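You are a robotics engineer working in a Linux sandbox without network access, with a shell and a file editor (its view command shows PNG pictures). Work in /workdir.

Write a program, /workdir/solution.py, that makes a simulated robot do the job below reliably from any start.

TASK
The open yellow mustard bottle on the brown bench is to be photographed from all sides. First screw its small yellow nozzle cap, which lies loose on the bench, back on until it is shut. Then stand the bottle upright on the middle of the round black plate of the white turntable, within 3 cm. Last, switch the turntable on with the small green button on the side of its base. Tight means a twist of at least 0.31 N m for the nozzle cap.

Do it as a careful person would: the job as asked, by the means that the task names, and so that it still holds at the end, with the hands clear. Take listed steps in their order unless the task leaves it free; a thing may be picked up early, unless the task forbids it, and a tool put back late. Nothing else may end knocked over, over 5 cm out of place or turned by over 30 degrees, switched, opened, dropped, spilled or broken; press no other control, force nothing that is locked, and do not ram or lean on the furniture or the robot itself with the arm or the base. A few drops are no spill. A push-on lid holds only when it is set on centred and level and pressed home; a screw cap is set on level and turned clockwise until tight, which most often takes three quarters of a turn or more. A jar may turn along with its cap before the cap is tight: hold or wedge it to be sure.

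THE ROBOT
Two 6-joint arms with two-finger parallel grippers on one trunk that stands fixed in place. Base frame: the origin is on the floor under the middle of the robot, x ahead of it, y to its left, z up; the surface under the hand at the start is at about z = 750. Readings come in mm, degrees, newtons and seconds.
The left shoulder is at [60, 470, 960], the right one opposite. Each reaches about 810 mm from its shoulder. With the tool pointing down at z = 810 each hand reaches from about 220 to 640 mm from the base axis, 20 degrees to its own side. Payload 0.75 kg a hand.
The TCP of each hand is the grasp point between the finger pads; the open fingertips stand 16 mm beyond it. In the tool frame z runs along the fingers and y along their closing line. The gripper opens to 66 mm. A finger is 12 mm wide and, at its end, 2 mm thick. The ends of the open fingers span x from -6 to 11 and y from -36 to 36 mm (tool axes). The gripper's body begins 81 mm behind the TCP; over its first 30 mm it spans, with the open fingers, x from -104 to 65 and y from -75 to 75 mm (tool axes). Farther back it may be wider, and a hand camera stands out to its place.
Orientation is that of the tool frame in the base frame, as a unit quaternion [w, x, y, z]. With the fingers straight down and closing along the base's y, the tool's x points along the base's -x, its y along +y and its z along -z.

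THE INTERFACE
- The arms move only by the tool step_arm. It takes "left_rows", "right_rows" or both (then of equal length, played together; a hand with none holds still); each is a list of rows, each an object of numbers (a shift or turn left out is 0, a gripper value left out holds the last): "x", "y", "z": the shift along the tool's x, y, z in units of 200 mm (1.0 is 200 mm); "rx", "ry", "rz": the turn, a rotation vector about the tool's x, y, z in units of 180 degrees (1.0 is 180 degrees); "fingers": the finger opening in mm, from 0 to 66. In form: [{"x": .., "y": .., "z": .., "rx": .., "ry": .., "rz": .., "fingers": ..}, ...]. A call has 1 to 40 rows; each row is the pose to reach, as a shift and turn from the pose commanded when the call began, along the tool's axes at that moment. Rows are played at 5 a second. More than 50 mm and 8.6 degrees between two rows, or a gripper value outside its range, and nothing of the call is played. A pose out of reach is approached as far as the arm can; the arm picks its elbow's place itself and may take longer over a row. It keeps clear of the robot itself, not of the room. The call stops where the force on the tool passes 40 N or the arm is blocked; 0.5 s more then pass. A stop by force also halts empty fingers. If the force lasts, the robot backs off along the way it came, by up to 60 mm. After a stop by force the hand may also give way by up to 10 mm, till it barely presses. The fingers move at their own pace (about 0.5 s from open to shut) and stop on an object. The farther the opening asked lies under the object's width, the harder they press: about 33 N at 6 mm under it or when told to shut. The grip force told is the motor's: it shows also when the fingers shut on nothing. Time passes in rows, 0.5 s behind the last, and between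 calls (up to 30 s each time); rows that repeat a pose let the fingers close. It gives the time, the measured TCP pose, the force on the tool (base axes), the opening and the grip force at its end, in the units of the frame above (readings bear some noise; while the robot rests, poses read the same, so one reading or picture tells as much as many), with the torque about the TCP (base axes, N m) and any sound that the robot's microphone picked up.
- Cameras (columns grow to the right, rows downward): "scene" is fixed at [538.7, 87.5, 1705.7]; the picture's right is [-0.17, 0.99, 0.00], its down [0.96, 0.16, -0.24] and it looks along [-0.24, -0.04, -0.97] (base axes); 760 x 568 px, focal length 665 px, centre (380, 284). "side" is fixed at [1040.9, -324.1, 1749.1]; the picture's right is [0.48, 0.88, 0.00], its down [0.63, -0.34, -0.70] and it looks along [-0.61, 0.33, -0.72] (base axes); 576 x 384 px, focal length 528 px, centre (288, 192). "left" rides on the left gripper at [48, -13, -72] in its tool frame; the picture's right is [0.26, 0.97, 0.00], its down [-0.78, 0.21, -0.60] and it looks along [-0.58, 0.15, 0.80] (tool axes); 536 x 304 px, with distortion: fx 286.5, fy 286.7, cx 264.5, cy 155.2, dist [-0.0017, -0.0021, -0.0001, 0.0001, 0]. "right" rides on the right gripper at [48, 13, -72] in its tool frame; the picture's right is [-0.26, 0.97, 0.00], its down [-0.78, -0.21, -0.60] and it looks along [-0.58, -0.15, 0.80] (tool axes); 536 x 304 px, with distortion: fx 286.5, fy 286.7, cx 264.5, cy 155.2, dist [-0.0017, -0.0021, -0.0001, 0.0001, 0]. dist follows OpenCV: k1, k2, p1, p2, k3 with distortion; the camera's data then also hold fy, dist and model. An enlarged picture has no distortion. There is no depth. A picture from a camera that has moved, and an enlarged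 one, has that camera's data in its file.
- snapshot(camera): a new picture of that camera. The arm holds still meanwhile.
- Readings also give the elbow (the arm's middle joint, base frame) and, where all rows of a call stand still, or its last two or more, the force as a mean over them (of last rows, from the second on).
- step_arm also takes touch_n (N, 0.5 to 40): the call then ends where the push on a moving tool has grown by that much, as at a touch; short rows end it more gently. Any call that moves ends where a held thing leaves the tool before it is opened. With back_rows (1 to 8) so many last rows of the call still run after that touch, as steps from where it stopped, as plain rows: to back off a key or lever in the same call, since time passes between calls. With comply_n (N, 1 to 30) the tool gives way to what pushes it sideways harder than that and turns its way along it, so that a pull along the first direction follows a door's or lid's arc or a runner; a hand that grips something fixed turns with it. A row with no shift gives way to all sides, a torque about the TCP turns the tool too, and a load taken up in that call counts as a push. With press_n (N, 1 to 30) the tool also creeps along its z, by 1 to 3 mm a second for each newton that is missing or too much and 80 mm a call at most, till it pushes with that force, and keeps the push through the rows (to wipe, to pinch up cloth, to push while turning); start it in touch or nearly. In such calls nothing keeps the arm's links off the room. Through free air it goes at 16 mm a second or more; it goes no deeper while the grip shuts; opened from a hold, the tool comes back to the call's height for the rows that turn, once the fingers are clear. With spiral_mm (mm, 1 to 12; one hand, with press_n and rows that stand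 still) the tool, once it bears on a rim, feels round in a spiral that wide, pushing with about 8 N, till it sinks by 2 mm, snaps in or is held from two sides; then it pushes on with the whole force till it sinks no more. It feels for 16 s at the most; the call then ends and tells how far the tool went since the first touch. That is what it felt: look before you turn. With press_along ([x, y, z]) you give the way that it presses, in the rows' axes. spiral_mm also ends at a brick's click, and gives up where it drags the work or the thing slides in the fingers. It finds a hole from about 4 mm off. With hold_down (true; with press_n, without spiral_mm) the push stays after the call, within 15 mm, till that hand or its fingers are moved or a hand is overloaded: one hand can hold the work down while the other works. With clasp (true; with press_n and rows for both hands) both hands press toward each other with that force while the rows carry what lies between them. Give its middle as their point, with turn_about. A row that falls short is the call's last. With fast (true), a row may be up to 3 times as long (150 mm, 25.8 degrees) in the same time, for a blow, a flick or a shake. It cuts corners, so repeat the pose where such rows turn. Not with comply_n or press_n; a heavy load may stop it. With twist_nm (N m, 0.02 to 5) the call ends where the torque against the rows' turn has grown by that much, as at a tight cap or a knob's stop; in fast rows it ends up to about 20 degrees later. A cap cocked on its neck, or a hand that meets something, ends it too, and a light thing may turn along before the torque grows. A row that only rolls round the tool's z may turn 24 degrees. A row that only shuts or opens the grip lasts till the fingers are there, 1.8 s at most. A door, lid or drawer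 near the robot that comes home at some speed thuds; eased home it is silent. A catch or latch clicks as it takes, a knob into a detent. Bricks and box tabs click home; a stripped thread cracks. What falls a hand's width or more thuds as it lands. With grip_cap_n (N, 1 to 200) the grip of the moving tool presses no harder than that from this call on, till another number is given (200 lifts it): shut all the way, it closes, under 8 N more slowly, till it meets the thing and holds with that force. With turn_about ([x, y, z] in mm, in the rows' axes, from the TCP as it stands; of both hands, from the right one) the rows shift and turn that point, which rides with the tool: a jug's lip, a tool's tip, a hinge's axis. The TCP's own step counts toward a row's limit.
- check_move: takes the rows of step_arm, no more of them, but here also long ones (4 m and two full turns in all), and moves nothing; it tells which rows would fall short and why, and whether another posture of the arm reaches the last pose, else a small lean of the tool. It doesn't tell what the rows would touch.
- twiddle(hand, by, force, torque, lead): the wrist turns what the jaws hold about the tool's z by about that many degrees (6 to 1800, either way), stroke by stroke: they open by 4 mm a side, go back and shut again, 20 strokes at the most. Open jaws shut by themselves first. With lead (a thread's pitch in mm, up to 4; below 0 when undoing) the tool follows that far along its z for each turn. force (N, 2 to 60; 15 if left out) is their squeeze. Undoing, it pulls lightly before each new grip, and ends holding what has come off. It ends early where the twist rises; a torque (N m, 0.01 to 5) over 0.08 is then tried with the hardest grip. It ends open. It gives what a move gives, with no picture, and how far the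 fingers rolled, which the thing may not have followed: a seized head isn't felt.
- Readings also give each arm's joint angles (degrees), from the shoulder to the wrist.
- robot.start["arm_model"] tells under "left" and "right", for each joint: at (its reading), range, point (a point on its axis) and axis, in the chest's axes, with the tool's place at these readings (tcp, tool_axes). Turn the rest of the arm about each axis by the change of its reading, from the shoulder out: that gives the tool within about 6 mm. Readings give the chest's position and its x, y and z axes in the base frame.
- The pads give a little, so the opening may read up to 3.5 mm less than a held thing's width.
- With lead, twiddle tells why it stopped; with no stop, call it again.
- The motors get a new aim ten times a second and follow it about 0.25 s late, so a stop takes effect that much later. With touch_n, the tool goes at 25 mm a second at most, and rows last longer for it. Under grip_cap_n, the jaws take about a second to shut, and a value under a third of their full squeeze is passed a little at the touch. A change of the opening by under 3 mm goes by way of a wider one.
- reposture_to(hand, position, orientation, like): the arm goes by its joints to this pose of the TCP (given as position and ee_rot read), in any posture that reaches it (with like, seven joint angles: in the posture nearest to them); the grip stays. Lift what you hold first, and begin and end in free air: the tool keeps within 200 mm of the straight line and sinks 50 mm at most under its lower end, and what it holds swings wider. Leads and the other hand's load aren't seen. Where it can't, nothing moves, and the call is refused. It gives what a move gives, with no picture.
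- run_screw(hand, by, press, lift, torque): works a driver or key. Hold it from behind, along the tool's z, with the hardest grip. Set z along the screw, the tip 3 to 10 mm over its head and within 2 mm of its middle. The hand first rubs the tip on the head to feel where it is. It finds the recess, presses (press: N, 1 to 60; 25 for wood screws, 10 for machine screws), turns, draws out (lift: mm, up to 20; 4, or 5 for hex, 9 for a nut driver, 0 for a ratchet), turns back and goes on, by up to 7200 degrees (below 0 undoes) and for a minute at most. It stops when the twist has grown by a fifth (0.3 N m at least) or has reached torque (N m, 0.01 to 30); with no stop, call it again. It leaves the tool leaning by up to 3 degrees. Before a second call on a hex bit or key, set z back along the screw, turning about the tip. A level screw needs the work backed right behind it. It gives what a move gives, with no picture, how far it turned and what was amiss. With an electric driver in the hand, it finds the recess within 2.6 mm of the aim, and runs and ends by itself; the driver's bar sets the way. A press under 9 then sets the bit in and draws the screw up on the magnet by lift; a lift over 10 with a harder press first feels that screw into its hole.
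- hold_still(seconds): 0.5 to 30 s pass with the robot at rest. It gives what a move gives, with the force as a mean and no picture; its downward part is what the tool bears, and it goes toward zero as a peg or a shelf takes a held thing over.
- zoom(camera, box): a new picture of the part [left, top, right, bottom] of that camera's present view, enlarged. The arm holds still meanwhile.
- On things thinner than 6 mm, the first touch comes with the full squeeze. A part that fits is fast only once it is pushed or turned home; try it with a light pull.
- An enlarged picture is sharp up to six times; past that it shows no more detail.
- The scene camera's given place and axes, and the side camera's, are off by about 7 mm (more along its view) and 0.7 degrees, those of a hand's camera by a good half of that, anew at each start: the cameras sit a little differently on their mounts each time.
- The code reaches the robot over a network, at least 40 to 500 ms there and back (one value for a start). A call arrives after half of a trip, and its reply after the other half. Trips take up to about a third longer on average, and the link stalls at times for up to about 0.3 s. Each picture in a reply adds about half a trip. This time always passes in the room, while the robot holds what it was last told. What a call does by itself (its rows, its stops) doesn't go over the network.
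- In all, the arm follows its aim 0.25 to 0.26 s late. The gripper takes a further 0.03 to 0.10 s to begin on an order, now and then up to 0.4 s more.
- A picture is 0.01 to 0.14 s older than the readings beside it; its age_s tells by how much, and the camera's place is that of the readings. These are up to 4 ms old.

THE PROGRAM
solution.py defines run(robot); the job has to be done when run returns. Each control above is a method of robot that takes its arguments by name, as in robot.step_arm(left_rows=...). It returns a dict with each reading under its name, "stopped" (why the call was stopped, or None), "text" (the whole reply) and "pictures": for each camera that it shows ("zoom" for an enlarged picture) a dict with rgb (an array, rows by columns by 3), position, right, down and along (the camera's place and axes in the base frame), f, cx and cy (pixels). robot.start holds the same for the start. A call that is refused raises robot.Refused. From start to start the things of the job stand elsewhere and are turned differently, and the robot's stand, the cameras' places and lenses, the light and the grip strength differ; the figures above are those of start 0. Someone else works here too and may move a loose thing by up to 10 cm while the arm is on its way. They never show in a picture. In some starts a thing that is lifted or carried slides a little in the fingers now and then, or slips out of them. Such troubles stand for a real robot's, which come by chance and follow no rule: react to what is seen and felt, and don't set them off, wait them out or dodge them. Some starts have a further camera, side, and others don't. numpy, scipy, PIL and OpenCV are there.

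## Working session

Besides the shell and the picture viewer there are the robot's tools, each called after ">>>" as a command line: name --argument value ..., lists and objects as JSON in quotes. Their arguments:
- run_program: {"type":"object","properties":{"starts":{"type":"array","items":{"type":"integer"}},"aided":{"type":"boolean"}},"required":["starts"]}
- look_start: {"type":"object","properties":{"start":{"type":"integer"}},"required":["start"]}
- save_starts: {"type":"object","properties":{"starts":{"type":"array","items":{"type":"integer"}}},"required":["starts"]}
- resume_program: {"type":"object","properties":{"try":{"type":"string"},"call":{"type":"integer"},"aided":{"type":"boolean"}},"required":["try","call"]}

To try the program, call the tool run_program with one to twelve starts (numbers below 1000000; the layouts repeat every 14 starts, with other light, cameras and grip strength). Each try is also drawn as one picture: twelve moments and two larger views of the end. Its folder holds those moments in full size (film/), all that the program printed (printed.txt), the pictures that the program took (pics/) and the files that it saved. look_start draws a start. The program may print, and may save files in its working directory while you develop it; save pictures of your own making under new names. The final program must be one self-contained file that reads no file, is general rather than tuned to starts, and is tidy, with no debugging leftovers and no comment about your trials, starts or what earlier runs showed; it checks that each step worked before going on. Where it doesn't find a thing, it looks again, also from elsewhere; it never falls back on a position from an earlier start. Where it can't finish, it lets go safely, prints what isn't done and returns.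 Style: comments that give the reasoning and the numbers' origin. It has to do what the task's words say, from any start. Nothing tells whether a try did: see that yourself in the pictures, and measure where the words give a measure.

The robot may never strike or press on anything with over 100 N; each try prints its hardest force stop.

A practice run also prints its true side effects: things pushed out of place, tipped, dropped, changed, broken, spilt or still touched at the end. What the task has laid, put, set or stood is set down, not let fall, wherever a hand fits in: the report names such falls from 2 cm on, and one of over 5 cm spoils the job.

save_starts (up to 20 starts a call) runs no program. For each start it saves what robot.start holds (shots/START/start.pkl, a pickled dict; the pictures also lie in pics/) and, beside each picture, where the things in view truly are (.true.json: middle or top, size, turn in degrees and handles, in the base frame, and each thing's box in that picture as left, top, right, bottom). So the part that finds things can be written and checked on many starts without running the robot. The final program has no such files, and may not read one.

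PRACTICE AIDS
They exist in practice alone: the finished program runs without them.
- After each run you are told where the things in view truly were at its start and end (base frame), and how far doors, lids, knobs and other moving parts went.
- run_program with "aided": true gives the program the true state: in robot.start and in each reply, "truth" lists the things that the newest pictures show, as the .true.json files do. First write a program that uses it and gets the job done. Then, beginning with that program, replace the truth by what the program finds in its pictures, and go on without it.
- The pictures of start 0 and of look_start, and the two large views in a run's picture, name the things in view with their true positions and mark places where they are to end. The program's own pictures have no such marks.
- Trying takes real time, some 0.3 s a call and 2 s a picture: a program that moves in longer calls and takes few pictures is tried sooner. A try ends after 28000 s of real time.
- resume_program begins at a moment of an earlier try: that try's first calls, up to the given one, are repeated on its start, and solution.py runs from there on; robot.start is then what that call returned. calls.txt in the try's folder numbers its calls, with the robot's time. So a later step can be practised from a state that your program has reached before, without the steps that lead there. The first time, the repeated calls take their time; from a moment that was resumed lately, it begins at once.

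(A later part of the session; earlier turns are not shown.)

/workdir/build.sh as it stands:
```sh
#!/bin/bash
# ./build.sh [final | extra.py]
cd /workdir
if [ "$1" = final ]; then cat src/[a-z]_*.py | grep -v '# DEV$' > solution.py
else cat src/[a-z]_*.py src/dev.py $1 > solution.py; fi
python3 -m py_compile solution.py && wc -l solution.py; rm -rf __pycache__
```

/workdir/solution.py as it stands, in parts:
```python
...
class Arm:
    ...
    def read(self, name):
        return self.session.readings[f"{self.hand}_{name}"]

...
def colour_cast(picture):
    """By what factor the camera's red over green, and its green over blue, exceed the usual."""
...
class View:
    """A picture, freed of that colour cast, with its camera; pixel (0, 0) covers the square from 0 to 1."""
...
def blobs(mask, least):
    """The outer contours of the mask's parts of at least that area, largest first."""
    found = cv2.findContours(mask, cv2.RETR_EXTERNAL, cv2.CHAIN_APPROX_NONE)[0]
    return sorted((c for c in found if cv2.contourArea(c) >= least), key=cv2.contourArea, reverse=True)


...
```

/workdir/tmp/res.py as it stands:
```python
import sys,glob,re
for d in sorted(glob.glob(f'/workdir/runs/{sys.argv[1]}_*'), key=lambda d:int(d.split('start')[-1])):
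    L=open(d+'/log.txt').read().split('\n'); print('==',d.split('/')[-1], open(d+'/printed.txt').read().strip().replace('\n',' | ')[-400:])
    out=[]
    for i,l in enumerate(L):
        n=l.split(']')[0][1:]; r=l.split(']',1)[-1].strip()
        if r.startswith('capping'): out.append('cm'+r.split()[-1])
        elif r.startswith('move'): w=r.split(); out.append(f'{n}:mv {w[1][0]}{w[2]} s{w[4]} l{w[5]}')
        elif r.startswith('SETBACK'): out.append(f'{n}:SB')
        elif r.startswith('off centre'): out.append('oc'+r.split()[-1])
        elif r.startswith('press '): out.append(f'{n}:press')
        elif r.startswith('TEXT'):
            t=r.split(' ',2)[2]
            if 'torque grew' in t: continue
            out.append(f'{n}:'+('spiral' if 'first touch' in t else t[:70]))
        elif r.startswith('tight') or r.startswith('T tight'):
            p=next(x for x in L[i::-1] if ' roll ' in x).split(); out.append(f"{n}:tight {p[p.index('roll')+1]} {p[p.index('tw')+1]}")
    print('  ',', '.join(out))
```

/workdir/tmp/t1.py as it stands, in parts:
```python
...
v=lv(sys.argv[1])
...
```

View /workdir/runs/064_start260/film.png

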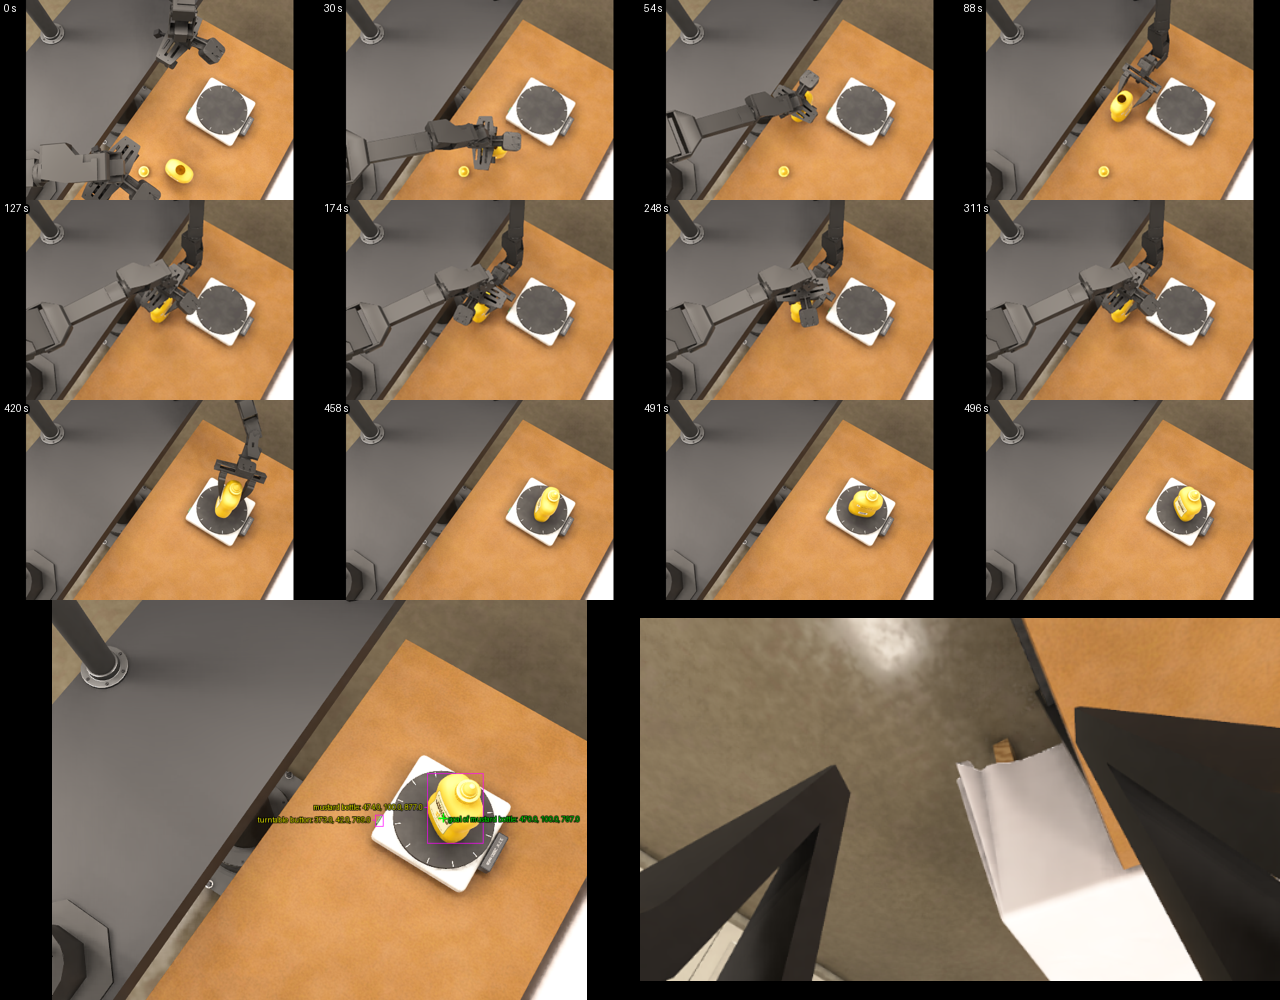

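```bash
cd /workdir && ./build.sh
```

```text
1933 solution.py
```

>>> run_program --starts '[275,276,277,278,279,280,281,282,283,284,285,286]'

```text
start 275: the program ran to its end; ended at 417 s after 259 calls; force stops 0; side effects: none; picture: runs/066_start275/film.png
truly, at the start (base frame, mm): mustard bottle middle [327.0, -112.0, 830.0], turned 180.0 degrees; photo turntable top [470.0, 200.0, 797.0], turned 0.0 degrees; turntable button middle [373.0, 142.0, 769.0], slid to -0.0 (shut 0.0, open 2.0); turntable plate middle [470.0, 200.0, 793.0], turned to -0.0 degrees (shut 0.0, open 90.0); photo turntable middle [470.0, 200.0, 768.0], turned -90.0 degrees; nozzle cap middle [400.0, -235.0, 767.0], turned 180.0 degrees; battery pack middle [576.0, 200.0, 769.0], turned -90.0 degrees
truly, at the end (base frame, mm): mustard bottle middle [472.0, 199.0, 877.0], turned -48.0 degrees; photo turntable top [470.0, 200.0, 797.0], turned 7.0 degrees; turntable button middle [373.0, 142.0, 769.0], slid to -0.0 (shut 0.0, open 2.0); nozzle cap middle [472.0, 199.0, 966.0], turned -138.0 degrees
truly, parts that move: turntable button slides from 0 (shut) to 2 (open) mm: -0 at the start, -0 to 1 on the way, -0 at the end; turntable plate turns from 0 (shut) to 90 (open) degrees: -0 at the start, -2.1 to 182.6 on the way, 182.6 at the end

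start 276: the program ran to its end; ended at 441 s after 276 calls; force stops 0; side effects: none; picture: runs/066_start276/film.png
truly, at the start (base frame, mm): mustard bottle middle [316.0, -46.0, 830.0], turned 180.0 degrees; photo turntable top [520.0, 200.0, 797.0], turned 0.0 degrees; turntable button middle [423.0, 142.0, 769.0], slid to -0.0 (shut 0.0, open 2.0); nozzle cap middle [319.0, -130.0, 767.0], turned 180.0 degrees; turntable plate middle [520.0, 200.0, 793.0], turned to -0.0 degrees (shut 0.0, open 90.0); soup can middle [539.0, -230.0, 801.0], turned 180.0 degrees; photo turntable middle [520.0, 200.0, 768.0], turned -90.0 degrees
truly, at the end (base frame, mm): mustard bottle middle [523.0, 195.0, 877.0], turned -57.0 degrees; photo turntable top [520.0, 200.0, 797.0], turned 7.0 degrees; turntable button middle [423.0, 142.0, 769.0], slid to -0.0 (shut 0.0, open 2.0); nozzle cap middle [523.0, 195.0, 966.0], turned 173.0 degrees
truly, parts that move: turntable button slides from 0 (shut) to 2 (open) mm: -0 at the start, -0 to 1 on the way, -0 at the end; turntable plate turns from 0 (shut) to 90 (open) degrees: -0 at the start, -0 to 195.7 on the way, 195.7 at the end

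start 277: the program ran to its end; ended at 475 s after 300 calls; force stops 0; side effects: none; picture: runs/066_start277/film.png
truly, at the start (base frame, mm): mustard bottle middle [484.0, -122.0, 830.0], turned 180.0 degrees; photo turntable top [470.0, 100.0, 797.0], turned 0.0 degrees; turntable button middle [373.0, 42.0, 769.0], slid to -0.0 (shut 0.0, open 2.0); turntable plate middle [470.0, 100.0, 793.0], turned to -0.0 degrees (shut 0.0, open 90.0); photo turntable middle [470.0, 100.0, 768.0], turned -90.0 degrees; nozzle cap middle [341.0, -230.0, 767.0], turned 180.0 degrees; battery pack middle [576.0, 100.0, 769.0], turned -90.0 degrees; soup can middle [561.0, -330.0, 801.0], turned 180.0 degrees
truly, at the end (base frame, mm): mustard bottle middle [480.0, 99.0, 877.0], turned -54.0 degrees; photo turntable top [470.0, 100.0, 797.0], turned 5.0 degrees; turntable button middle [373.0, 42.0, 769.0], slid to -0.0 (shut 0.0, open 2.0)
truly, parts that move: turntable button slides from 0 (shut) to 2 (open) mm: -0 at the start, -0 to 0.9 on the way, -0 at the end; turntable plate turns from 0 (shut) to 90 (open) degrees: -0 at the start, -0 to 189.2 on the way, 189.2 at the end
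Setback: the bottle slides in the fingers.

start 278: the program ran to its end; ended at 438 s after 279 calls; force stops 0; side effects: none; picture: runs/066_start278/film.png
truly, at the start (base frame, mm): mustard bottle middle [378.0, -150.0, 830.0], turned 180.0 degrees; photo turntable top [420.0, 100.0, 797.0], turned 0.0 degrees; turntable button middle [323.0, 42.0, 769.0], slid to -0.0 (shut 0.0, open 2.0); turntable plate middle [420.0, 100.0, 793.0], turned to -0.0 degrees (shut 0.0, open 90.0); photo turntable middle [420.0, 100.0, 768.0], turned -90.0 degrees; battery pack middle [526.0, 100.0, 769.0], turned -90.0 degrees; nozzle cap middle [417.0, -230.0, 767.0], turned 180.0 degrees
truly, at the end (base frame, mm): mustard bottle middle [427.0, 103.0, 877.0], turned -42.0 degrees; photo turntable top [420.0, 100.0, 797.0], turned 4.0 degrees; turntable button middle [323.0, 42.0, 769.0], slid to -0.0 (shut 0.0, open 2.0)
truly, parts that move: turntable button slides from 0 (shut) to 2 (open) mm: -0 at the start, -0 to 1.1 on the way, -0 at the end; turntable plate turns from 0 (shut) to 90 (open) degrees: -0 at the start, -0 to 181.4 on the way, 181.4 at the end

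start 279: the program ran to its end; ended at 492 s after 256 calls; force stops 0; side effects: none; picture: runs/066_start279/film.png
truly, at the start (base frame, mm): mustard bottle middle [377.0, 12.0, 830.0], turned 180.0 degrees; photo turntable top [570.0, 150.0, 797.0], turned 0.0 degrees; turntable button middle [473.0, 92.0, 769.0], slid to -0.0 (shut 0.0, open 2.0); nozzle cap middle [351.0, -180.0, 767.0], turned 180.0 degrees; turntable plate middle [570.0, 150.0, 793.0], turned to -0.0 degrees (shut 0.0, open 90.0); photo turntable middle [570.0, 150.0, 768.0], turned -90.0 degrees; soup can middle [571.0, -280.0, 801.0], turned 180.0 degrees; battery pack middle [676.0, 150.0, 769.0], turned -90.0 degrees
truly, at the end (base frame, mm): mustard bottle middle [574.0, 148.0, 877.0], turned 21.0 degrees; photo turntable top [570.0, 150.0, 797.0], turned 82.0 degrees; turntable button middle [473.0, 92.0, 769.0], slid to -0.0 (shut 0.0, open 2.0)
truly, parts that move: turntable button slides from 0 (shut) to 2 (open) mm: -0 at the start, -0 to 1.4 on the way, -0 at the end; turntable plate turns from 0 (shut) to 90 (open) degrees: -0 at the start, -0.4 to 217.8 on the way, 217.8 at the end

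start 280: the program ran to its end; ended at 399 s after 257 calls; force stops 0; side effects: none; picture: runs/066_start280/film.png
truly, at the start (base frame, mm): mustard bottle middle [573.0, 27.0, 830.0], turned 180.0 degrees; photo turntable top [470.0, 200.0, 797.0], turned 0.0 degrees; turntable button middle [373.0, 142.0, 769.0], slid to -0.0 (shut 0.0, open 2.0); turntable plate middle [470.0, 200.0, 793.0], turned to -0.0 degrees (shut 0.0, open 90.0); photo turntable middle [470.0, 200.0, 768.0], turned -90.0 degrees; battery pack middle [576.0, 200.0, 769.0], turned -90.0 degrees
truly, at the end (base frame, mm): mustard bottle middle [482.0, 193.0, 877.0], turned 100.0 degrees; photo turntable top [470.0, 200.0, 797.0], turned -10.0 degrees; turntable button middle [373.0, 142.0, 769.0], slid to -0.0 (shut 0.0, open 2.0); nozzle cap middle [482.0, 193.0, 966.0], turned 124.0 degrees
truly, parts that move: turntable button slides from 0 (shut) to 2 (open) mm: -0 at the start, -0 to 1.5 on the way, -0 at the end; turntable plate turns from 0 (shut) to 90 (open) degrees: -0 at the start, -0 to 183.7 on the way, 183.7 at the end

start 281: the program ran to its end; ended at 364 s after 239 calls; force stops 0; side effects: none; picture: runs/066_start281/film.png
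truly, at the start (base frame, mm): mustard bottle middle [444.0, -171.0, 830.0], turned 180.0 degrees; photo turntable top [470.0, 100.0, 797.0], turned 0.0 degrees; turntable button middle [373.0, 42.0, 769.0], slid to -0.0 (shut 0.0, open 2.0); turntable plate middle [470.0, 100.0, 793.0], turned to -0.0 degrees (shut 0.0, open 90.0); photo turntable middle [470.0, 100.0, 768.0], turned -90.0 degrees; nozzle cap middle [299.0, -230.0, 767.0], turned 180.0 degrees; battery pack middle [576.0, 100.0, 769.0], turned -90.0 degrees; soup can middle [519.0, -330.0, 801.0], turned 180.0 degrees
truly, at the end (base frame, mm): mustard bottle middle [471.0, 95.0, 877.0], turned -80.0 degrees; photo turntable top [470.0, 100.0, 797.0], turned -22.0 degrees; turntable button middle [373.0, 42.0, 769.0], slid to -0.0 (shut 0.0, open 2.0); soup can middle [519.0, -330.0, 801.0], turned 180.0 degrees
truly, parts that move: turntable button slides from 0 (shut) to 2 (open) mm: -0 at the start, -0 to 1.7 on the way, -0 at the end; turntable plate turns from 0 (shut) to 90 (open) degrees: -0 at the start, -0 to 180.2 on the way, 180.2 at the end

start 282: the program ran to its end; ended at 479 s after 266 calls; force stops 0; side effects: none; picture: runs/066_start282/film.png
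truly, at the start (base frame, mm): mustard bottle middle [510.0, -114.0, 830.0], turned 180.0 degrees; photo turntable top [470.0, 150.0, 797.0], turned 0.0 degrees; turntable button middle [373.0, 92.0, 769.0], slid to -0.0 (shut 0.0, open 2.0); turntable plate middle [470.0, 150.0, 793.0], turned to -0.0 degrees (shut 0.0, open 90.0); photo turntable middle [470.0, 150.0, 768.0], turned -90.0 degrees; nozzle cap middle [400.0, -100.0, 767.0], turned 180.0 degrees; battery pack middle [576.0, 150.0, 769.0], turned -90.0 degrees; soup can middle [620.0, -200.0, 801.0], turned 180.0 degrees
truly, at the end (base frame, mm): mustard bottle middle [477.0, 155.0, 877.0], turned -9.0 degrees; photo turntable top [470.0, 150.0, 797.0], turned 62.0 degrees; turntable button middle [373.0, 92.0, 769.0], slid to -0.0 (shut 0.0, open 2.0); nozzle cap middle [477.0, 155.0, 966.0], turned -170.0 degrees
truly, parts that move: turntable button slides from 0 (shut) to 2 (open) mm: -0 at the start, -0 to 0.8 on the way, -0 at the end; turntable plate turns from 0 (shut) to 90 (open) degrees: -0 at the start, -0 to 202 on the way, 202 at the end

start 283: the program ran to its end; ended at 397 s after 259 calls; force stops 0; side effects: none; picture: runs/066_start283/film.png
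truly, at the start (base frame, mm): mustard bottle middle [420.0, 56.0, 830.0], turned 180.0 degrees; photo turntable top [420.0, 200.0, 797.0], turned 0.0 degrees; turntable plate middle [420.0, 200.0, 793.0], turned to -0.0 degrees (shut 0.0, open 90.0); photo turntable middle [420.0, 200.0, 768.0], turned -90.0 degrees; nozzle cap middle [350.0, -188.0, 767.0], turned -180.0 degrees; battery pack middle [526.0, 200.0, 769.0], turned -90.0 degrees
truly, at the end (base frame, mm): mustard bottle middle [425.0, 202.0, 877.0], turned 100.0 degrees; photo turntable top [420.0, 200.0, 797.0], turned -28.0 degrees; turntable button middle [323.0, 142.0, 769.0], slid to -0.0 (shut 0.0, open 2.0); nozzle cap middle [425.0, 202.0, 966.0], turned 128.0 degrees
truly, parts that move: turntable plate turns from 0 (shut) to 90 (open) degrees: -0 at the start, -0.2 to 174.9 on the way, 174.9 at the end; turntable button slides from 0 (shut) to 2 (open) mm: -0 at the start, -0 to 1.1 on the way, -0 at the end

start 284: the program ran to its end; ended at 446 s after 316 calls; force stops 0; side effects: none; picture: runs/066_start284/film.png
truly, at the start (base frame, mm): mustard bottle middle [563.0, -51.0, 830.0], turned 180.0 degrees; photo turntable top [470.0, 200.0, 797.0], turned 0.0 degrees; turntable button middle [373.0, 142.0, 769.0], slid to -0.0 (shut 0.0, open 2.0); turntable plate middle [470.0, 200.0, 793.0], turned to -0.0 degrees (shut 0.0, open 90.0); photo turntable middle [470.0, 200.0, 768.0], turned -90.0 degrees; battery pack middle [576.0, 200.0, 769.0], turned -90.0 degrees; nozzle cap middle [400.0, -99.0, 767.0], turned -180.0 degrees
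truly, at the end (base frame, mm): mustard bottle middle [475.0, 191.0, 877.0], turned -98.0 degrees; photo turntable top [470.0, 200.0, 797.0], turned -32.0 degrees; turntable button middle [373.0, 142.0, 769.0], slid to -0.0 (shut 0.0, open 2.0); nozzle cap middle [475.0, 191.0, 966.0], turned 105.0 degrees
truly, parts that move: turntable button slides from 0 (shut) to 2 (open) mm: -0 at the start, -0 to 1.4 on the way, -0 at the end; turntable plate turns from 0 (shut) to 90 (open) degrees: -0 at the start, -0.7 to 170.6 on the way, 170.6 at the end

start 285: the program ran to its end; ended at 502 s after 265 calls; force stops 0; side effects: none; picture: runs/066_start285/film.png
truly, at the start (base frame, mm): mustard bottle middle [370.0, 26.0, 830.0], turned 180.0 degrees; photo turntable top [520.0, 200.0, 797.0], turned 0.0 degrees; turntable button middle [423.0, 142.0, 769.0], slid to -0.0 (shut 0.0, open 2.0); nozzle cap middle [308.0, -130.0, 767.0], turned 180.0 degrees; soup can middle [528.0, -230.0, 801.0], turned 180.0 degrees; turntable plate middle [520.0, 200.0, 793.0], turned to -0.0 degrees (shut 0.0, open 90.0); photo turntable middle [520.0, 200.0, 768.0], turned -90.0 degrees
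truly, at the end (base frame, mm): mustard bottle middle [517.0, 208.0, 877.0], turned -161.0 degrees; photo turntable top [520.0, 200.0, 797.0], turned 84.0 degrees; turntable button middle [423.0, 142.0, 769.0], slid to -0.0 (shut 0.0, open 2.0); nozzle cap middle [517.0, 208.0, 966.0], turned -170.0 degrees
truly, parts that move: turntable button slides from 0 (shut) to 2 (open) mm: -0 at the start, -0 to 1.9 on the way, -0 at the end; turntable plate turns from 0 (shut) to 90 (open) degrees: -0 at the start, -0 to 213.3 on the way, 213.3 at the end

start 286: the program ran to its end; ended at 378 s after 249 calls; force stops 0; side effects: none; picture: runs/066_start286/film.png
truly, at the start (base frame, mm): mustard bottle middle [389.0, -147.0, 830.0], turned 180.0 degrees; photo turntable top [470.0, 150.0, 797.0], turned 0.0 degrees; turntable button middle [373.0, 92.0, 769.0], slid to -0.0 (shut 0.0, open 2.0); nozzle cap middle [400.0, -245.0, 767.0], turned 180.0 degrees; turntable plate middle [470.0, 150.0, 793.0], turned to -0.0 degrees (shut 0.0, open 90.0); photo turntable middle [470.0, 150.0, 768.0], turned -90.0 degrees; soup can middle [620.0, -345.0, 801.0], turned 180.0 degrees; battery pack middle [576.0, 150.0, 769.0], turned -90.0 degrees
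truly, at the end (base frame, mm): mustard bottle middle [475.0, 138.0, 877.0], turned -90.0 degrees; photo turntable top [470.0, 150.0, 797.0], turned -37.0 degrees; turntable button middle [373.0, 92.0, 769.0], slid to -0.0 (shut 0.0, open 2.0)
truly, parts that move: turntable button slides from 0 (shut) to 2 (open) mm: -0 at the start, -0 to 1.3 on the way, -0 at the end; turntable plate turns from 0 (shut) to 90 (open) degrees: -0 at the start, -0.1 to 169.3 on the way, 169.3 at the end
```

```bash
cd /workdir && python3 tmp/res.py 066 | grep -v '^==' | cut -c1-260
```

```text
   cm-35.0, 5:mv r70 s0 l30, cm41.0, 161:tight 358.1 0.62, oc280, 170:mv l40 s0 l90, oc1, 232:press, 249:heard: click, oc2
   cm-22.0, 5:mv r70 s0 l30, cm20.0, 99:spiral, 183:tight 355.1 0.67, oc274, 192:mv l40 s0 l90, oc5, 250:press, 266:heard: click, oc6
   cm-57.0, 6:mv r55 s0 l30, 29:SB, cm-56.0, 33:mv r55 s0 l30, cm25.0, 206:tight 434.9 0.72, oc204, 215:mv l25 s0 l90, oc11, 273:press, 290:heard: click, oc10
   cm-46.0, 6:mv r55 s0 l30, cm0.0, 47:mv r55 s0 l30, cm15.0, 186:tight 351.1 0.67, oc216, 195:mv l10 s0 l90, oc8, 253:press, 269:heard: click, oc9
   cm-16.0, 7:mv r55 s0 l30, cm21.0, 97:spiral, 160:tight 357.7 0.64, oc268, 169:mv l40 s0 l90, oc3, 228:press, 246:heard: click, oc3
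   cm-125.0, 6:mv l10 s80 l30, cm32.0, 165:tight 355.9 0.67, oc245, 174:mv l40 s0 l90, oc15, 233:press, 247:heard: click, oc13
   cm-88.0, 5:mv r70 s0 l30, cm36.0, 146:tight 349.0 0.67, oc223, 155:mv l25 s0 l90, oc4, 214:press, 229:heard: click, oc5
   cm-69.0, 6:mv r55 s0 l90, cm31.0, 175:tight 352.0 0.66, oc242, 184:mv l40 s0 l90, oc9, 241:press, 256:heard: click, oc10
   cm-87.0, 5:mv l55 s0 l30, cm27.0, 93:spiral, 162:tight 364.2 0.71, oc287, 171:mv l25 s0 l90, oc5, 232:press, 249:heard: click, oc6
   cm-77.0, 6:mv r55 s80 l90, cm-5.0, 65:mv l55 s0 l30, cm19.0, 218:tight 348.4 0.65, oc257, 227:mv l40 s0 l90, oc10, 289:press, 306:heard: click, oc10
   cm-22.0, 5:mv l70 s0 l30, cm24.0, 171:tight 356.1 0.66, oc258, 180:mv l40 s0 l90, oc9, 240:press, 255:heard: click, oc9
   cm-46.0, 6:mv r70 s0 l30, cm43.0, 94:spiral, 151:tight 356.5 0.64, oc268, 160:mv l25 s0 l90, oc12, 223:press, 239:heard: click, oc13
```

```bash
cd /workdir && ./build.sh final && cp solution.py tmp/final_v14.py; grep -n "DEV\|dlog\|dtruth\|pickle\|open(\|truth\|start [0-9]\|trial" solution.py; awk 'length>130' solution.py | wc -l; python3 -m pyflakes solution.py 2>&1 | head -3; diff tmp/final_v11.py solution.py
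```

```text
1825 solution.py
0
python3.13: No module named pyflakes
392c392
< def outline(view, contour, count=160):
---
> def outline(view, contour, count=160, on_black=False):
411c411,412
<     free = light[:, 1] > 0.3 * light[:, 0]  # the black fingers are mostly under a third as bright as the plastic
---
>     # The black fingers are mostly under a third as bright as the plastic; before a black ground that tells nothing.
>     free = on_black | (light[:, 1] > 0.3 * light[:, 0])
591c592
< def find_near(view, solid, guess, doubt):
---
> def find_near(view, solid, guess, doubt, on_black=False):
598c599
<         points = outline(view, blob)
---
>         points = outline(view, blob, on_black=on_black)
741c742
<         points, pixel = outline(view, blob), blob[:, 0].mean(0) + 0.5
---
>         pixel = blob[:, 0].mean(0) + 0.5
743c744
<         floor = PLATE_Z if on_plate else BENCH_Z
---
>         points, floor = outline(view, blob, on_black=on_plate), PLATE_Z if on_plate else BENCH_Z
1348a1350
>         self.moves = 0  # of bottle or cap, to make room for capping
1387,1388c1389,1392
<         """Whether the bottle has turned since that survey; switched on, the plate goes round once in 15 s."""
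<         for seconds in (1.0, 2.5):  # two waits, since the bottle looks the same after half a turn
---
>         """Whether the bottle has been going round since that survey; switched on, the plate takes 15 s for a turn."""
>         # One misfit could pass for a turn, so it takes three headings. The waits differ, since half a turn does not show.
>         headings = [heading_of(layout.bottle)]
>         for seconds in (1.0, 0.5, 2.5, 1.5):
1390,1391c1394,1397
<             turned = wrap(heading_of(self.survey().bottle) - heading_of(layout.bottle), 180)
<             if abs(turned) > 12:
---
>             heading = heading_of(self.survey().bottle)
>             if all(abs(wrap(heading - other, 180)) > 12 for other in headings):
>                 headings.append(heading)
>             if len(headings) == 3:
1439c1445
<         plate, seen = find_turntable(view), find_near(view, SHUT_BOTTLE, bottle, spread(25, 3, 1.5, 8))
---
>         plate, seen = find_turntable(view), find_near(view, SHUT_BOTTLE, bottle, spread(25, 3, 1.5, 8), on_black=True)
1686c1692
<                 return
---
>                 self.tight = True
1688a1695
>             # The wrist unwinds after the last stroke too: past half a turn, the straight way out would turn it into its end.
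1690a1698,1699
>             if self.tight:
>                 return
1710c1719,1721
<         if (margin < 12 or fallen) and self.make_room(layout, margin):
---
>         # The bottle lands some 10 mm off its aim, so the margin asked for falls with each move, or they might never end.
>         if (margin < np.clip(16 - 4 * self.moves, SCANT, 12) or fallen) and self.make_room(layout, margin):
>             self.moves += 1
1719d1729
<         self.tight = True
```

>>> run_program --starts '[287,288,289,290,291,292,293,294,295,296,297,298]'

```text
start 287: the program ran to its end; ended at 400 s after 261 calls; force stops 0; side effects: none; picture: runs/067_start287/film.png
truly, at the start (base frame, mm): mustard bottle middle [391.0, -55.0, 830.0], turned 180.0 degrees; photo turntable top [470.0, 150.0, 797.0], turned 0.0 degrees; turntable button middle [373.0, 92.0, 769.0], slid to -0.0 (shut 0.0, open 2.0); nozzle cap middle [287.0, -180.0, 767.0], turned -180.0 degrees; soup can middle [507.0, -280.0, 801.0], turned 180.0 degrees; turntable plate middle [470.0, 150.0, 793.0], turned to -0.0 degrees (shut 0.0, open 90.0); photo turntable middle [470.0, 150.0, 768.0], turned -90.0 degrees; battery pack middle [576.0, 150.0, 769.0], turned -90.0 degrees
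truly, at the end (base frame, mm): mustard bottle middle [472.0, 150.0, 877.0], turned -67.0 degrees; photo turntable top [470.0, 150.0, 797.0], turned -16.0 degrees; turntable button middle [373.0, 92.0, 769.0], slid to -0.0 (shut 0.0, open 2.0); soup can middle [507.0, -280.0, 801.0], turned 180.0 degrees; nozzle cap middle [472.0, 150.0, 966.0], turned -163.0 degrees
truly, parts that move: turntable button slides from 0 (shut) to 2 (open) mm: -0 at the start, -0 to 1.6 on the way, -0 at the end; turntable plate turns from 0 (shut) to 90 (open) degrees: -0 at the start, -1.7 to 181.8 on the way, 181.8 at the end

start 288: the program ran to its end; ended at 406 s after 272 calls; force stops 0; side effects: none; picture: runs/067_start288/film.png
truly, at the start (base frame, mm): mustard bottle middle [453.0, -168.0, 830.0], turned 180.0 degrees; photo turntable top [470.0, 100.0, 797.0], turned 0.0 degrees; turntable button middle [373.0, 42.0, 769.0], slid to -0.0 (shut 0.0, open 2.0); turntable plate middle [470.0, 100.0, 793.0], turned to -0.0 degrees (shut 0.0, open 90.0); photo turntable middle [470.0, 100.0, 768.0], turned -90.0 degrees; nozzle cap middle [353.0, -230.0, 767.0], turned 180.0 degrees; battery pack middle [576.0, 100.0, 769.0], turned -90.0 degrees; soup can middle [573.0, -330.0, 801.0], turned 180.0 degrees
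truly, at the end (base frame, mm): mustard bottle middle [475.0, 97.0, 877.0], turned -90.0 degrees; photo turntable top [470.0, 100.0, 797.0], turned -32.0 degrees; turntable button middle [373.0, 42.0, 769.0], slid to -0.0 (shut 0.0, open 2.0)
truly, parts that move: turntable button slides from 0 (shut) to 2 (open) mm: -0 at the start, -0 to 1.5 on the way, -0 at the end; turntable plate turns from 0 (shut) to 90 (open) degrees: -0 at the start, -0 to 174.9 on the way, 174.9 at the end
Setback: the bottle slides in the fingers.

start 289: the program ran to its end; ended at 482 s after 259 calls; force stops 0; side effects: none; picture: runs/067_start289/film.png
truly, at the start (base frame, mm): mustard bottle middle [327.0, -112.0, 830.0], turned 180.0 degrees; photo turntable top [470.0, 200.0, 797.0], turned 0.0 degrees; turntable button middle [373.0, 142.0, 769.0], slid to -0.0 (shut 0.0, open 2.0); nozzle cap middle [400.0, -235.0, 767.0], turned 180.0 degrees; turntable plate middle [470.0, 200.0, 793.0], turned to -0.0 degrees (shut 0.0, open 90.0); photo turntable middle [470.0, 200.0, 768.0], turned -90.0 degrees; soup can middle [620.0, -335.0, 801.0], turned 180.0 degrees; battery pack middle [576.0, 200.0, 769.0], turned -90.0 degrees
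truly, at the end (base frame, mm): mustard bottle middle [475.0, 208.0, 877.0], turned 26.0 degrees; photo turntable top [470.0, 200.0, 797.0], turned 74.0 degrees; turntable button middle [373.0, 142.0, 769.0], slid to -0.0 (shut 0.0, open 2.0); nozzle cap middle [475.0, 208.0, 966.0], turned -68.0 degrees
truly, parts that move: turntable button slides from 0 (shut) to 2 (open) mm: -0 at the start, -0 to 1.4 on the way, -0 at the end; turntable plate turns from 0 (shut) to 90 (open) degrees: -0 at the start, -0 to 220.9 on the way, 220.9 at the end

start 290: the program ran to its end; ended at 483 s after 266 calls; force stops 0; side effects: none; picture: runs/067_start290/film.png
truly, at the start (base frame, mm): mustard bottle middle [316.0, -46.0, 830.0], turned 180.0 degrees; photo turntable top [520.0, 200.0, 797.0], turned 0.0 degrees; turntable button middle [423.0, 142.0, 769.0], slid to -0.0 (shut 0.0, open 2.0); nozzle cap middle [319.0, -130.0, 767.0], turned -180.0 degrees; turntable plate middle [520.0, 200.0, 793.0], turned to -0.0 degrees (shut 0.0, open 90.0); photo turntable middle [520.0, 200.0, 768.0], turned -90.0 degrees; soup can middle [539.0, -230.0, 801.0], turned 180.0 degrees; battery pack middle [626.0, 200.0, 769.0], turned -90.0 degrees
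truly, at the end (base frame, mm): mustard bottle middle [526.0, 201.0, 877.0], turned 2.0 degrees; photo turntable top [520.0, 200.0, 797.0], turned 69.0 degrees; turntable button middle [423.0, 142.0, 769.0], slid to -0.0 (shut 0.0, open 2.0); nozzle cap middle [526.0, 201.0, 966.0], turned -131.0 degrees
truly, parts that move: turntable button slides from 0 (shut) to 2 (open) mm: -0 at the start, -0 to 1.3 on the way, -0 at the end; turntable plate turns from 0 (shut) to 90 (open) degrees: -0 at the start, -0 to 218.8 on the way, 218.8 at the end

start 291: the program ran to its end; ended at 494 s after 250 calls; force stops 0; side effects: none; picture: runs/067_start291/film.png
truly, at the start (base frame, mm): mustard bottle middle [484.0, -122.0, 830.0], turned 180.0 degrees; photo turntable top [470.0, 100.0, 797.0], turned 0.0 degrees; turntable button middle [373.0, 42.0, 769.0], slid to -0.0 (shut 0.0, open 2.0); turntable plate middle [470.0, 100.0, 793.0], turned to -0.0 degrees (shut 0.0, open 90.0); photo turntable middle [470.0, 100.0, 768.0], turned -90.0 degrees; nozzle cap middle [341.0, -230.0, 767.0], turned -180.0 degrees; battery pack middle [576.0, 100.0, 769.0], turned -90.0 degrees; soup can middle [561.0, -330.0, 801.0], turned 180.0 degrees
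truly, at the end (base frame, mm): mustard bottle middle [475.0, 111.0, 877.0], turned 26.0 degrees; photo turntable top [470.0, 100.0, 797.0], turned 84.0 degrees; turntable button middle [373.0, 42.0, 769.0], slid to -0.0 (shut 0.0, open 2.0)
truly, parts that move: turntable button slides from 0 (shut) to 2 (open) mm: -0 at the start, -0 to 1.3 on the way, -0 at the end; turntable plate turns from 0 (shut) to 90 (open) degrees: -0 at the start, -0 to 215.5 on the way, 215.5 at the end

start 292: the program ran to its end; ended at 448 s after 292 calls; force stops 0; side effects: none; picture: runs/067_start292/film.png
truly, at the start (base frame, mm): mustard bottle middle [378.0, -150.0, 830.0], turned 180.0 degrees; photo turntable top [420.0, 100.0, 797.0], turned 0.0 degrees; turntable button middle [323.0, 42.0, 769.0], slid to -0.0 (shut 0.0, open 2.0); turntable plate middle [420.0, 100.0, 793.0], turned to -0.0 degrees (shut 0.0, open 90.0); photo turntable middle [420.0, 100.0, 768.0], turned -90.0 degrees; nozzle cap middle [417.0, -230.0, 767.0], turned -180.0 degrees; battery pack middle [526.0, 100.0, 769.0], turned -90.0 degrees; soup can middle [637.0, -330.0, 801.0], turned 180.0 degrees
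truly, at the end (base frame, mm): mustard bottle middle [426.0, 101.0, 877.0], turned -54.0 degrees; photo turntable top [420.0, 100.0, 797.0], turned 13.0 degrees; turntable button middle [323.0, 42.0, 769.0], slid to -0.0 (shut 0.0, open 2.0)
truly, parts that move: turntable button slides from 0 (shut) to 2 (open) mm: -0 at the start, -0 to 1.3 on the way, -0 at the end; turntable plate turns from 0 (shut) to 90 (open) degrees: -0 at the start, -0 to 192.1 on the way, 192.1 at the end

start 293: the program ran to its end; ended at 386 s after 259 calls; force stops 0; side effects: none; picture: runs/067_start293/film.png
truly, at the start (base frame, mm): mustard bottle middle [377.0, 12.0, 830.0], turned 180.0 degrees; photo turntable top [570.0, 150.0, 797.0], turned 0.0 degrees; turntable button middle [473.0, 92.0, 769.0], slid to -0.0 (shut 0.0, open 2.0); turntable plate middle [570.0, 150.0, 793.0], turned to -0.0 degrees (shut 0.0, open 90.0); photo turntable middle [570.0, 150.0, 768.0], turned -90.0 degrees; nozzle cap middle [351.0, -180.0, 767.0], turned 180.0 degrees; battery pack middle [676.0, 150.0, 769.0], turned -90.0 degrees; soup can middle [571.0, -280.0, 801.0], turned 180.0 degrees
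truly, at the end (base frame, mm): mustard bottle middle [586.0, 145.0, 877.0], turned -66.0 degrees; photo turntable top [570.0, 150.0, 797.0], turned -9.0 degrees; turntable button middle [473.0, 92.0, 769.0], slid to -0.0 (shut 0.0, open 2.0)
truly, parts that move: turntable button slides from 0 (shut) to 2 (open) mm: -0 at the start, -0 to 1.2 on the way, -0 at the end; turntable plate turns from 0 (shut) to 90 (open) degrees: -0 at the start, -0 to 191.1 on the way, 191.1 at the end

start 294: the program ran to its end; ended at 422 s after 270 calls; force stops 0; side effects: none; picture: runs/067_start294/film.png
truly, at the start (base frame, mm): mustard bottle middle [573.0, 27.0, 830.0], turned 180.0 degrees; photo turntable top [470.0, 200.0, 797.0], turned 0.0 degrees; turntable button middle [373.0, 142.0, 769.0], slid to -0.0 (shut 0.0, open 2.0); nozzle cap middle [400.0, -98.0, 767.0], turned -180.0 degrees; turntable plate middle [470.0, 200.0, 793.0], turned to -0.0 degrees (shut 0.0, open 90.0); photo turntable middle [470.0, 200.0, 768.0], turned -90.0 degrees; soup can middle [620.0, -198.0, 801.0], turned 180.0 degrees; battery pack middle [576.0, 200.0, 769.0], turned -90.0 degrees
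truly, at the end (base frame, mm): mustard bottle middle [482.0, 188.0, 877.0], turned 100.0 degrees; photo turntable top [470.0, 200.0, 797.0], turned -13.0 degrees; turntable button middle [373.0, 142.0, 769.0], slid to -0.0 (shut 0.0, open 2.0); nozzle cap middle [482.0, 188.0, 966.0], turned 123.0 degrees
truly, parts that move: turntable button slides from 0 (shut) to 2 (open) mm: -0 at the start, -0 to 2 on the way, -0 at the end; turntable plate turns from 0 (shut) to 90 (open) degrees: -0 at the start, -0.2 to 187.7 on the way, 187.7 at the end

start 295: the program ran to its end; ended at 386 s after 255 calls; force stops 0; side effects: none; picture: runs/067_start295/film.png
truly, at the start (base frame, mm): mustard bottle middle [444.0, -171.0, 830.0], turned 180.0 degrees; photo turntable top [470.0, 100.0, 797.0], turned 0.0 degrees; turntable button middle [373.0, 42.0, 769.0], slid to -0.0 (shut 0.0, open 2.0); turntable plate middle [470.0, 100.0, 793.0], turned to -0.0 degrees (shut 0.0, open 90.0); photo turntable middle [470.0, 100.0, 768.0], turned -90.0 degrees; nozzle cap middle [299.0, -230.0, 767.0], turned 180.0 degrees; battery pack middle [576.0, 100.0, 769.0], turned -90.0 degrees; soup can middle [519.0, -330.0, 801.0], turned 180.0 degrees
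truly, at the end (base frame, mm): mustard bottle middle [469.0, 94.0, 877.0], turned -66.0 degrees; photo turntable top [470.0, 100.0, 797.0], turned -8.0 degrees; turntable button middle [373.0, 42.0, 769.0], slid to -0.0 (shut 0.0, open 2.0); soup can middle [519.0, -330.0, 801.0], turned 180.0 degrees
truly, parts that move: turntable button slides from 0 (shut) to 2 (open) mm: -0 at the start, -0 to 1.8 on the way, -0 at the end; turntable plate turns from 0 (shut) to 90 (open) degrees: -0 at the start, -0.5 to 191.2 on the way, 191.2 at the end

start 296: the program ran to its end; ended at 425 s after 307 calls; force stops 0; side effects: none; picture: runs/067_start296/film.png
truly, at the start (base frame, mm): mustard bottle middle [510.0, -114.0, 830.0], turned 180.0 degrees; photo turntable top [470.0, 150.0, 797.0], turned 0.0 degrees; turntable button middle [373.0, 92.0, 769.0], slid to -0.0 (shut 0.0, open 2.0); turntable plate middle [470.0, 150.0, 793.0], turned to -0.0 degrees (shut 0.0, open 90.0); photo turntable middle [470.0, 150.0, 768.0], turned -90.0 degrees; nozzle cap middle [400.0, -100.0, 767.0], turned -180.0 degrees; battery pack middle [576.0, 150.0, 769.0], turned -90.0 degrees
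truly, at the end (base frame, mm): mustard bottle middle [469.0, 138.0, 877.0], turned -110.0 degrees; photo turntable top [470.0, 150.0, 797.0], turned -40.0 degrees; turntable button middle [373.0, 92.0, 769.0], slid to -0.0 (shut 0.0, open 2.0); nozzle cap middle [469.0, 138.0, 966.0], turned 88.0 degrees
truly, parts that move: turntable button slides from 0 (shut) to 2 (open) mm: -0 at the start, -0 to 1.2 on the way, -0 at the end; turntable plate turns from 0 (shut) to 90 (open) degrees: -0 at the start, -0 to 173.3 on the way, 173.3 at the end

start 297: the program ran to its end; ended at 459 s after 314 calls; force stops 0; side effects: none; picture: runs/067_start297/film.png
truly, at the start (base frame, mm): mustard bottle middle [420.0, 56.0, 830.0], turned 180.0 degrees; photo turntable top [420.0, 200.0, 797.0], turned 0.0 degrees; turntable button middle [323.0, 142.0, 769.0], slid to -0.0 (shut 0.0, open 2.0); turntable plate middle [420.0, 200.0, 793.0], turned to -0.0 degrees (shut 0.0, open 90.0); photo turntable middle [420.0, 200.0, 768.0], turned -90.0 degrees; nozzle cap middle [350.0, -188.0, 767.0], turned 180.0 degrees; battery pack middle [526.0, 200.0, 769.0], turned -90.0 degrees; soup can middle [570.0, -288.0, 801.0], turned 180.0 degrees
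truly, at the end (base frame, mm): mustard bottle middle [429.0, 203.0, 877.0], turned 108.0 degrees; photo turntable top [420.0, 200.0, 797.0], turned -7.0 degrees; turntable button middle [323.0, 142.0, 769.0], slid to -0.0 (shut 0.0, open 2.0); nozzle cap middle [429.0, 203.0, 966.0], turned 141.0 degrees
truly, parts that move: turntable button slides from 0 (shut) to 2 (open) mm: -0 at the start, -0 to 2 on the way, -0 at the end; turntable plate turns from 0 (shut) to 90 (open) degrees: -0 at the start, -3.1 to 189.5 on the way, 189.5 at the end
Setback: the bottle slides in the fingers.
Setback: the bottle slides in the fingers.

start 298: the program ran to its end; ended at 480 s after 316 calls; force stops 0; side effects: none; picture: runs/067_start298/film.png
truly, at the start (base frame, mm): mustard bottle middle [563.0, -51.0, 830.0], turned 180.0 degrees; photo turntable top [470.0, 200.0, 797.0], turned 0.0 degrees; turntable button middle [373.0, 142.0, 769.0], slid to -0.0 (shut 0.0, open 2.0); turntable plate middle [470.0, 200.0, 793.0], turned to -0.0 degrees (shut 0.0, open 90.0); photo turntable middle [470.0, 200.0, 768.0], turned -90.0 degrees; battery pack middle [576.0, 200.0, 769.0], turned -90.0 degrees; nozzle cap middle [400.0, -99.0, 767.0], turned -180.0 degrees
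truly, at the end (base frame, mm): mustard bottle middle [474.0, 199.0, 877.0], turned -63.0 degrees; photo turntable top [470.0, 200.0, 797.0], turned -1.0 degrees; turntable button middle [373.0, 142.0, 769.0], slid to -0.0 (shut 0.0, open 2.0); nozzle cap middle [474.0, 199.0, 966.0], turned 137.0 degrees
truly, parts that move: turntable button slides from 0 (shut) to 2 (open) mm: -0 at the start, -0 to 1.4 on the way, -0 at the end; turntable plate turns from 0 (shut) to 90 (open) degrees: -0 at the start, -1.9 to 188.1 on the way, 188.1 at the end
```

```bash
cd /workdir; cmp solution.py runs/067_start298/solution.py && python3 - <<'E'
import glob,json,numpy as np
from PIL import Image,ImageDraw
exec(open('solution.py').read())
W=Image.new('RGB',(6*230,2*230))
for i,d in enumerate(sorted(glob.glob('runs/067_*'))):
    f=sorted(glob.glob(d+'/pics/*_scene.png'))[-1]; im=Image.open(f).convert('RGB')
    a=np.asarray(im); v=View({'rgb':a,'right':[1,0,0],'down':[0,1,0],'along':[0,0,1],'position':[0,0,0],'f':600,'cx':0,'cy':0},colour_cast({'rgb':a}))
    cx,cy=blobs(v.yellow,30)[0][:,0].mean(0).astype(int)
    c=im.crop((cx-75,cy-75,cx+75,cy+75)).resize((230,230),Image.LANCZOS); ImageDraw.Draw(c).text((4,4),d[-3:],fill=(0,255,255)); W.paste(c,(230*(i%6),230*(i//6)))
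W.save('tmp/v.png')
E
grep -c "Not done" runs/067_*/printed.txt | grep -v ':0'
```

```text
(no output)
```

View /workdir/tmp/v.png

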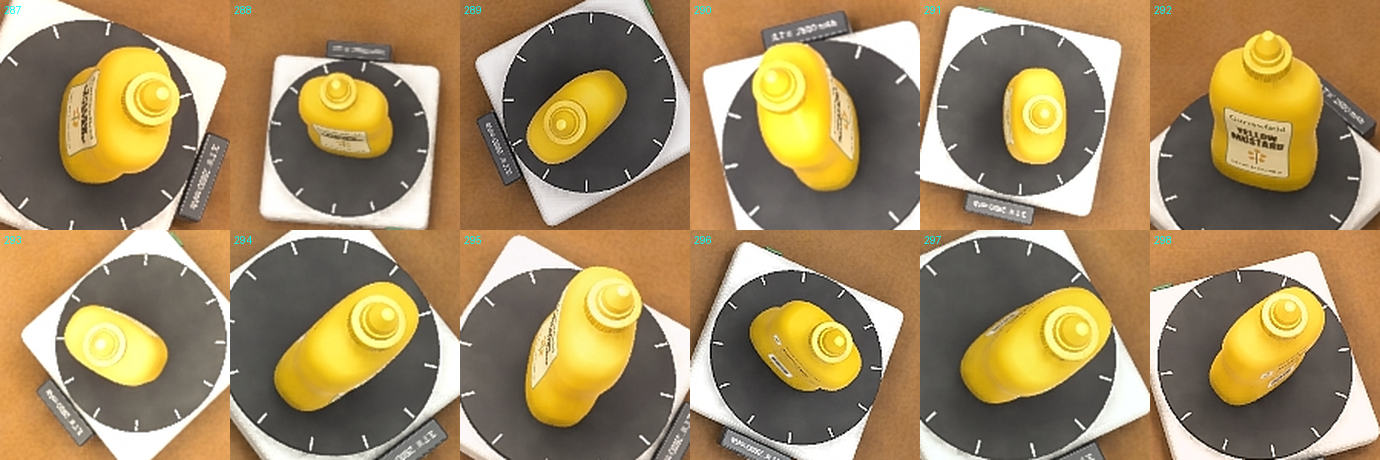

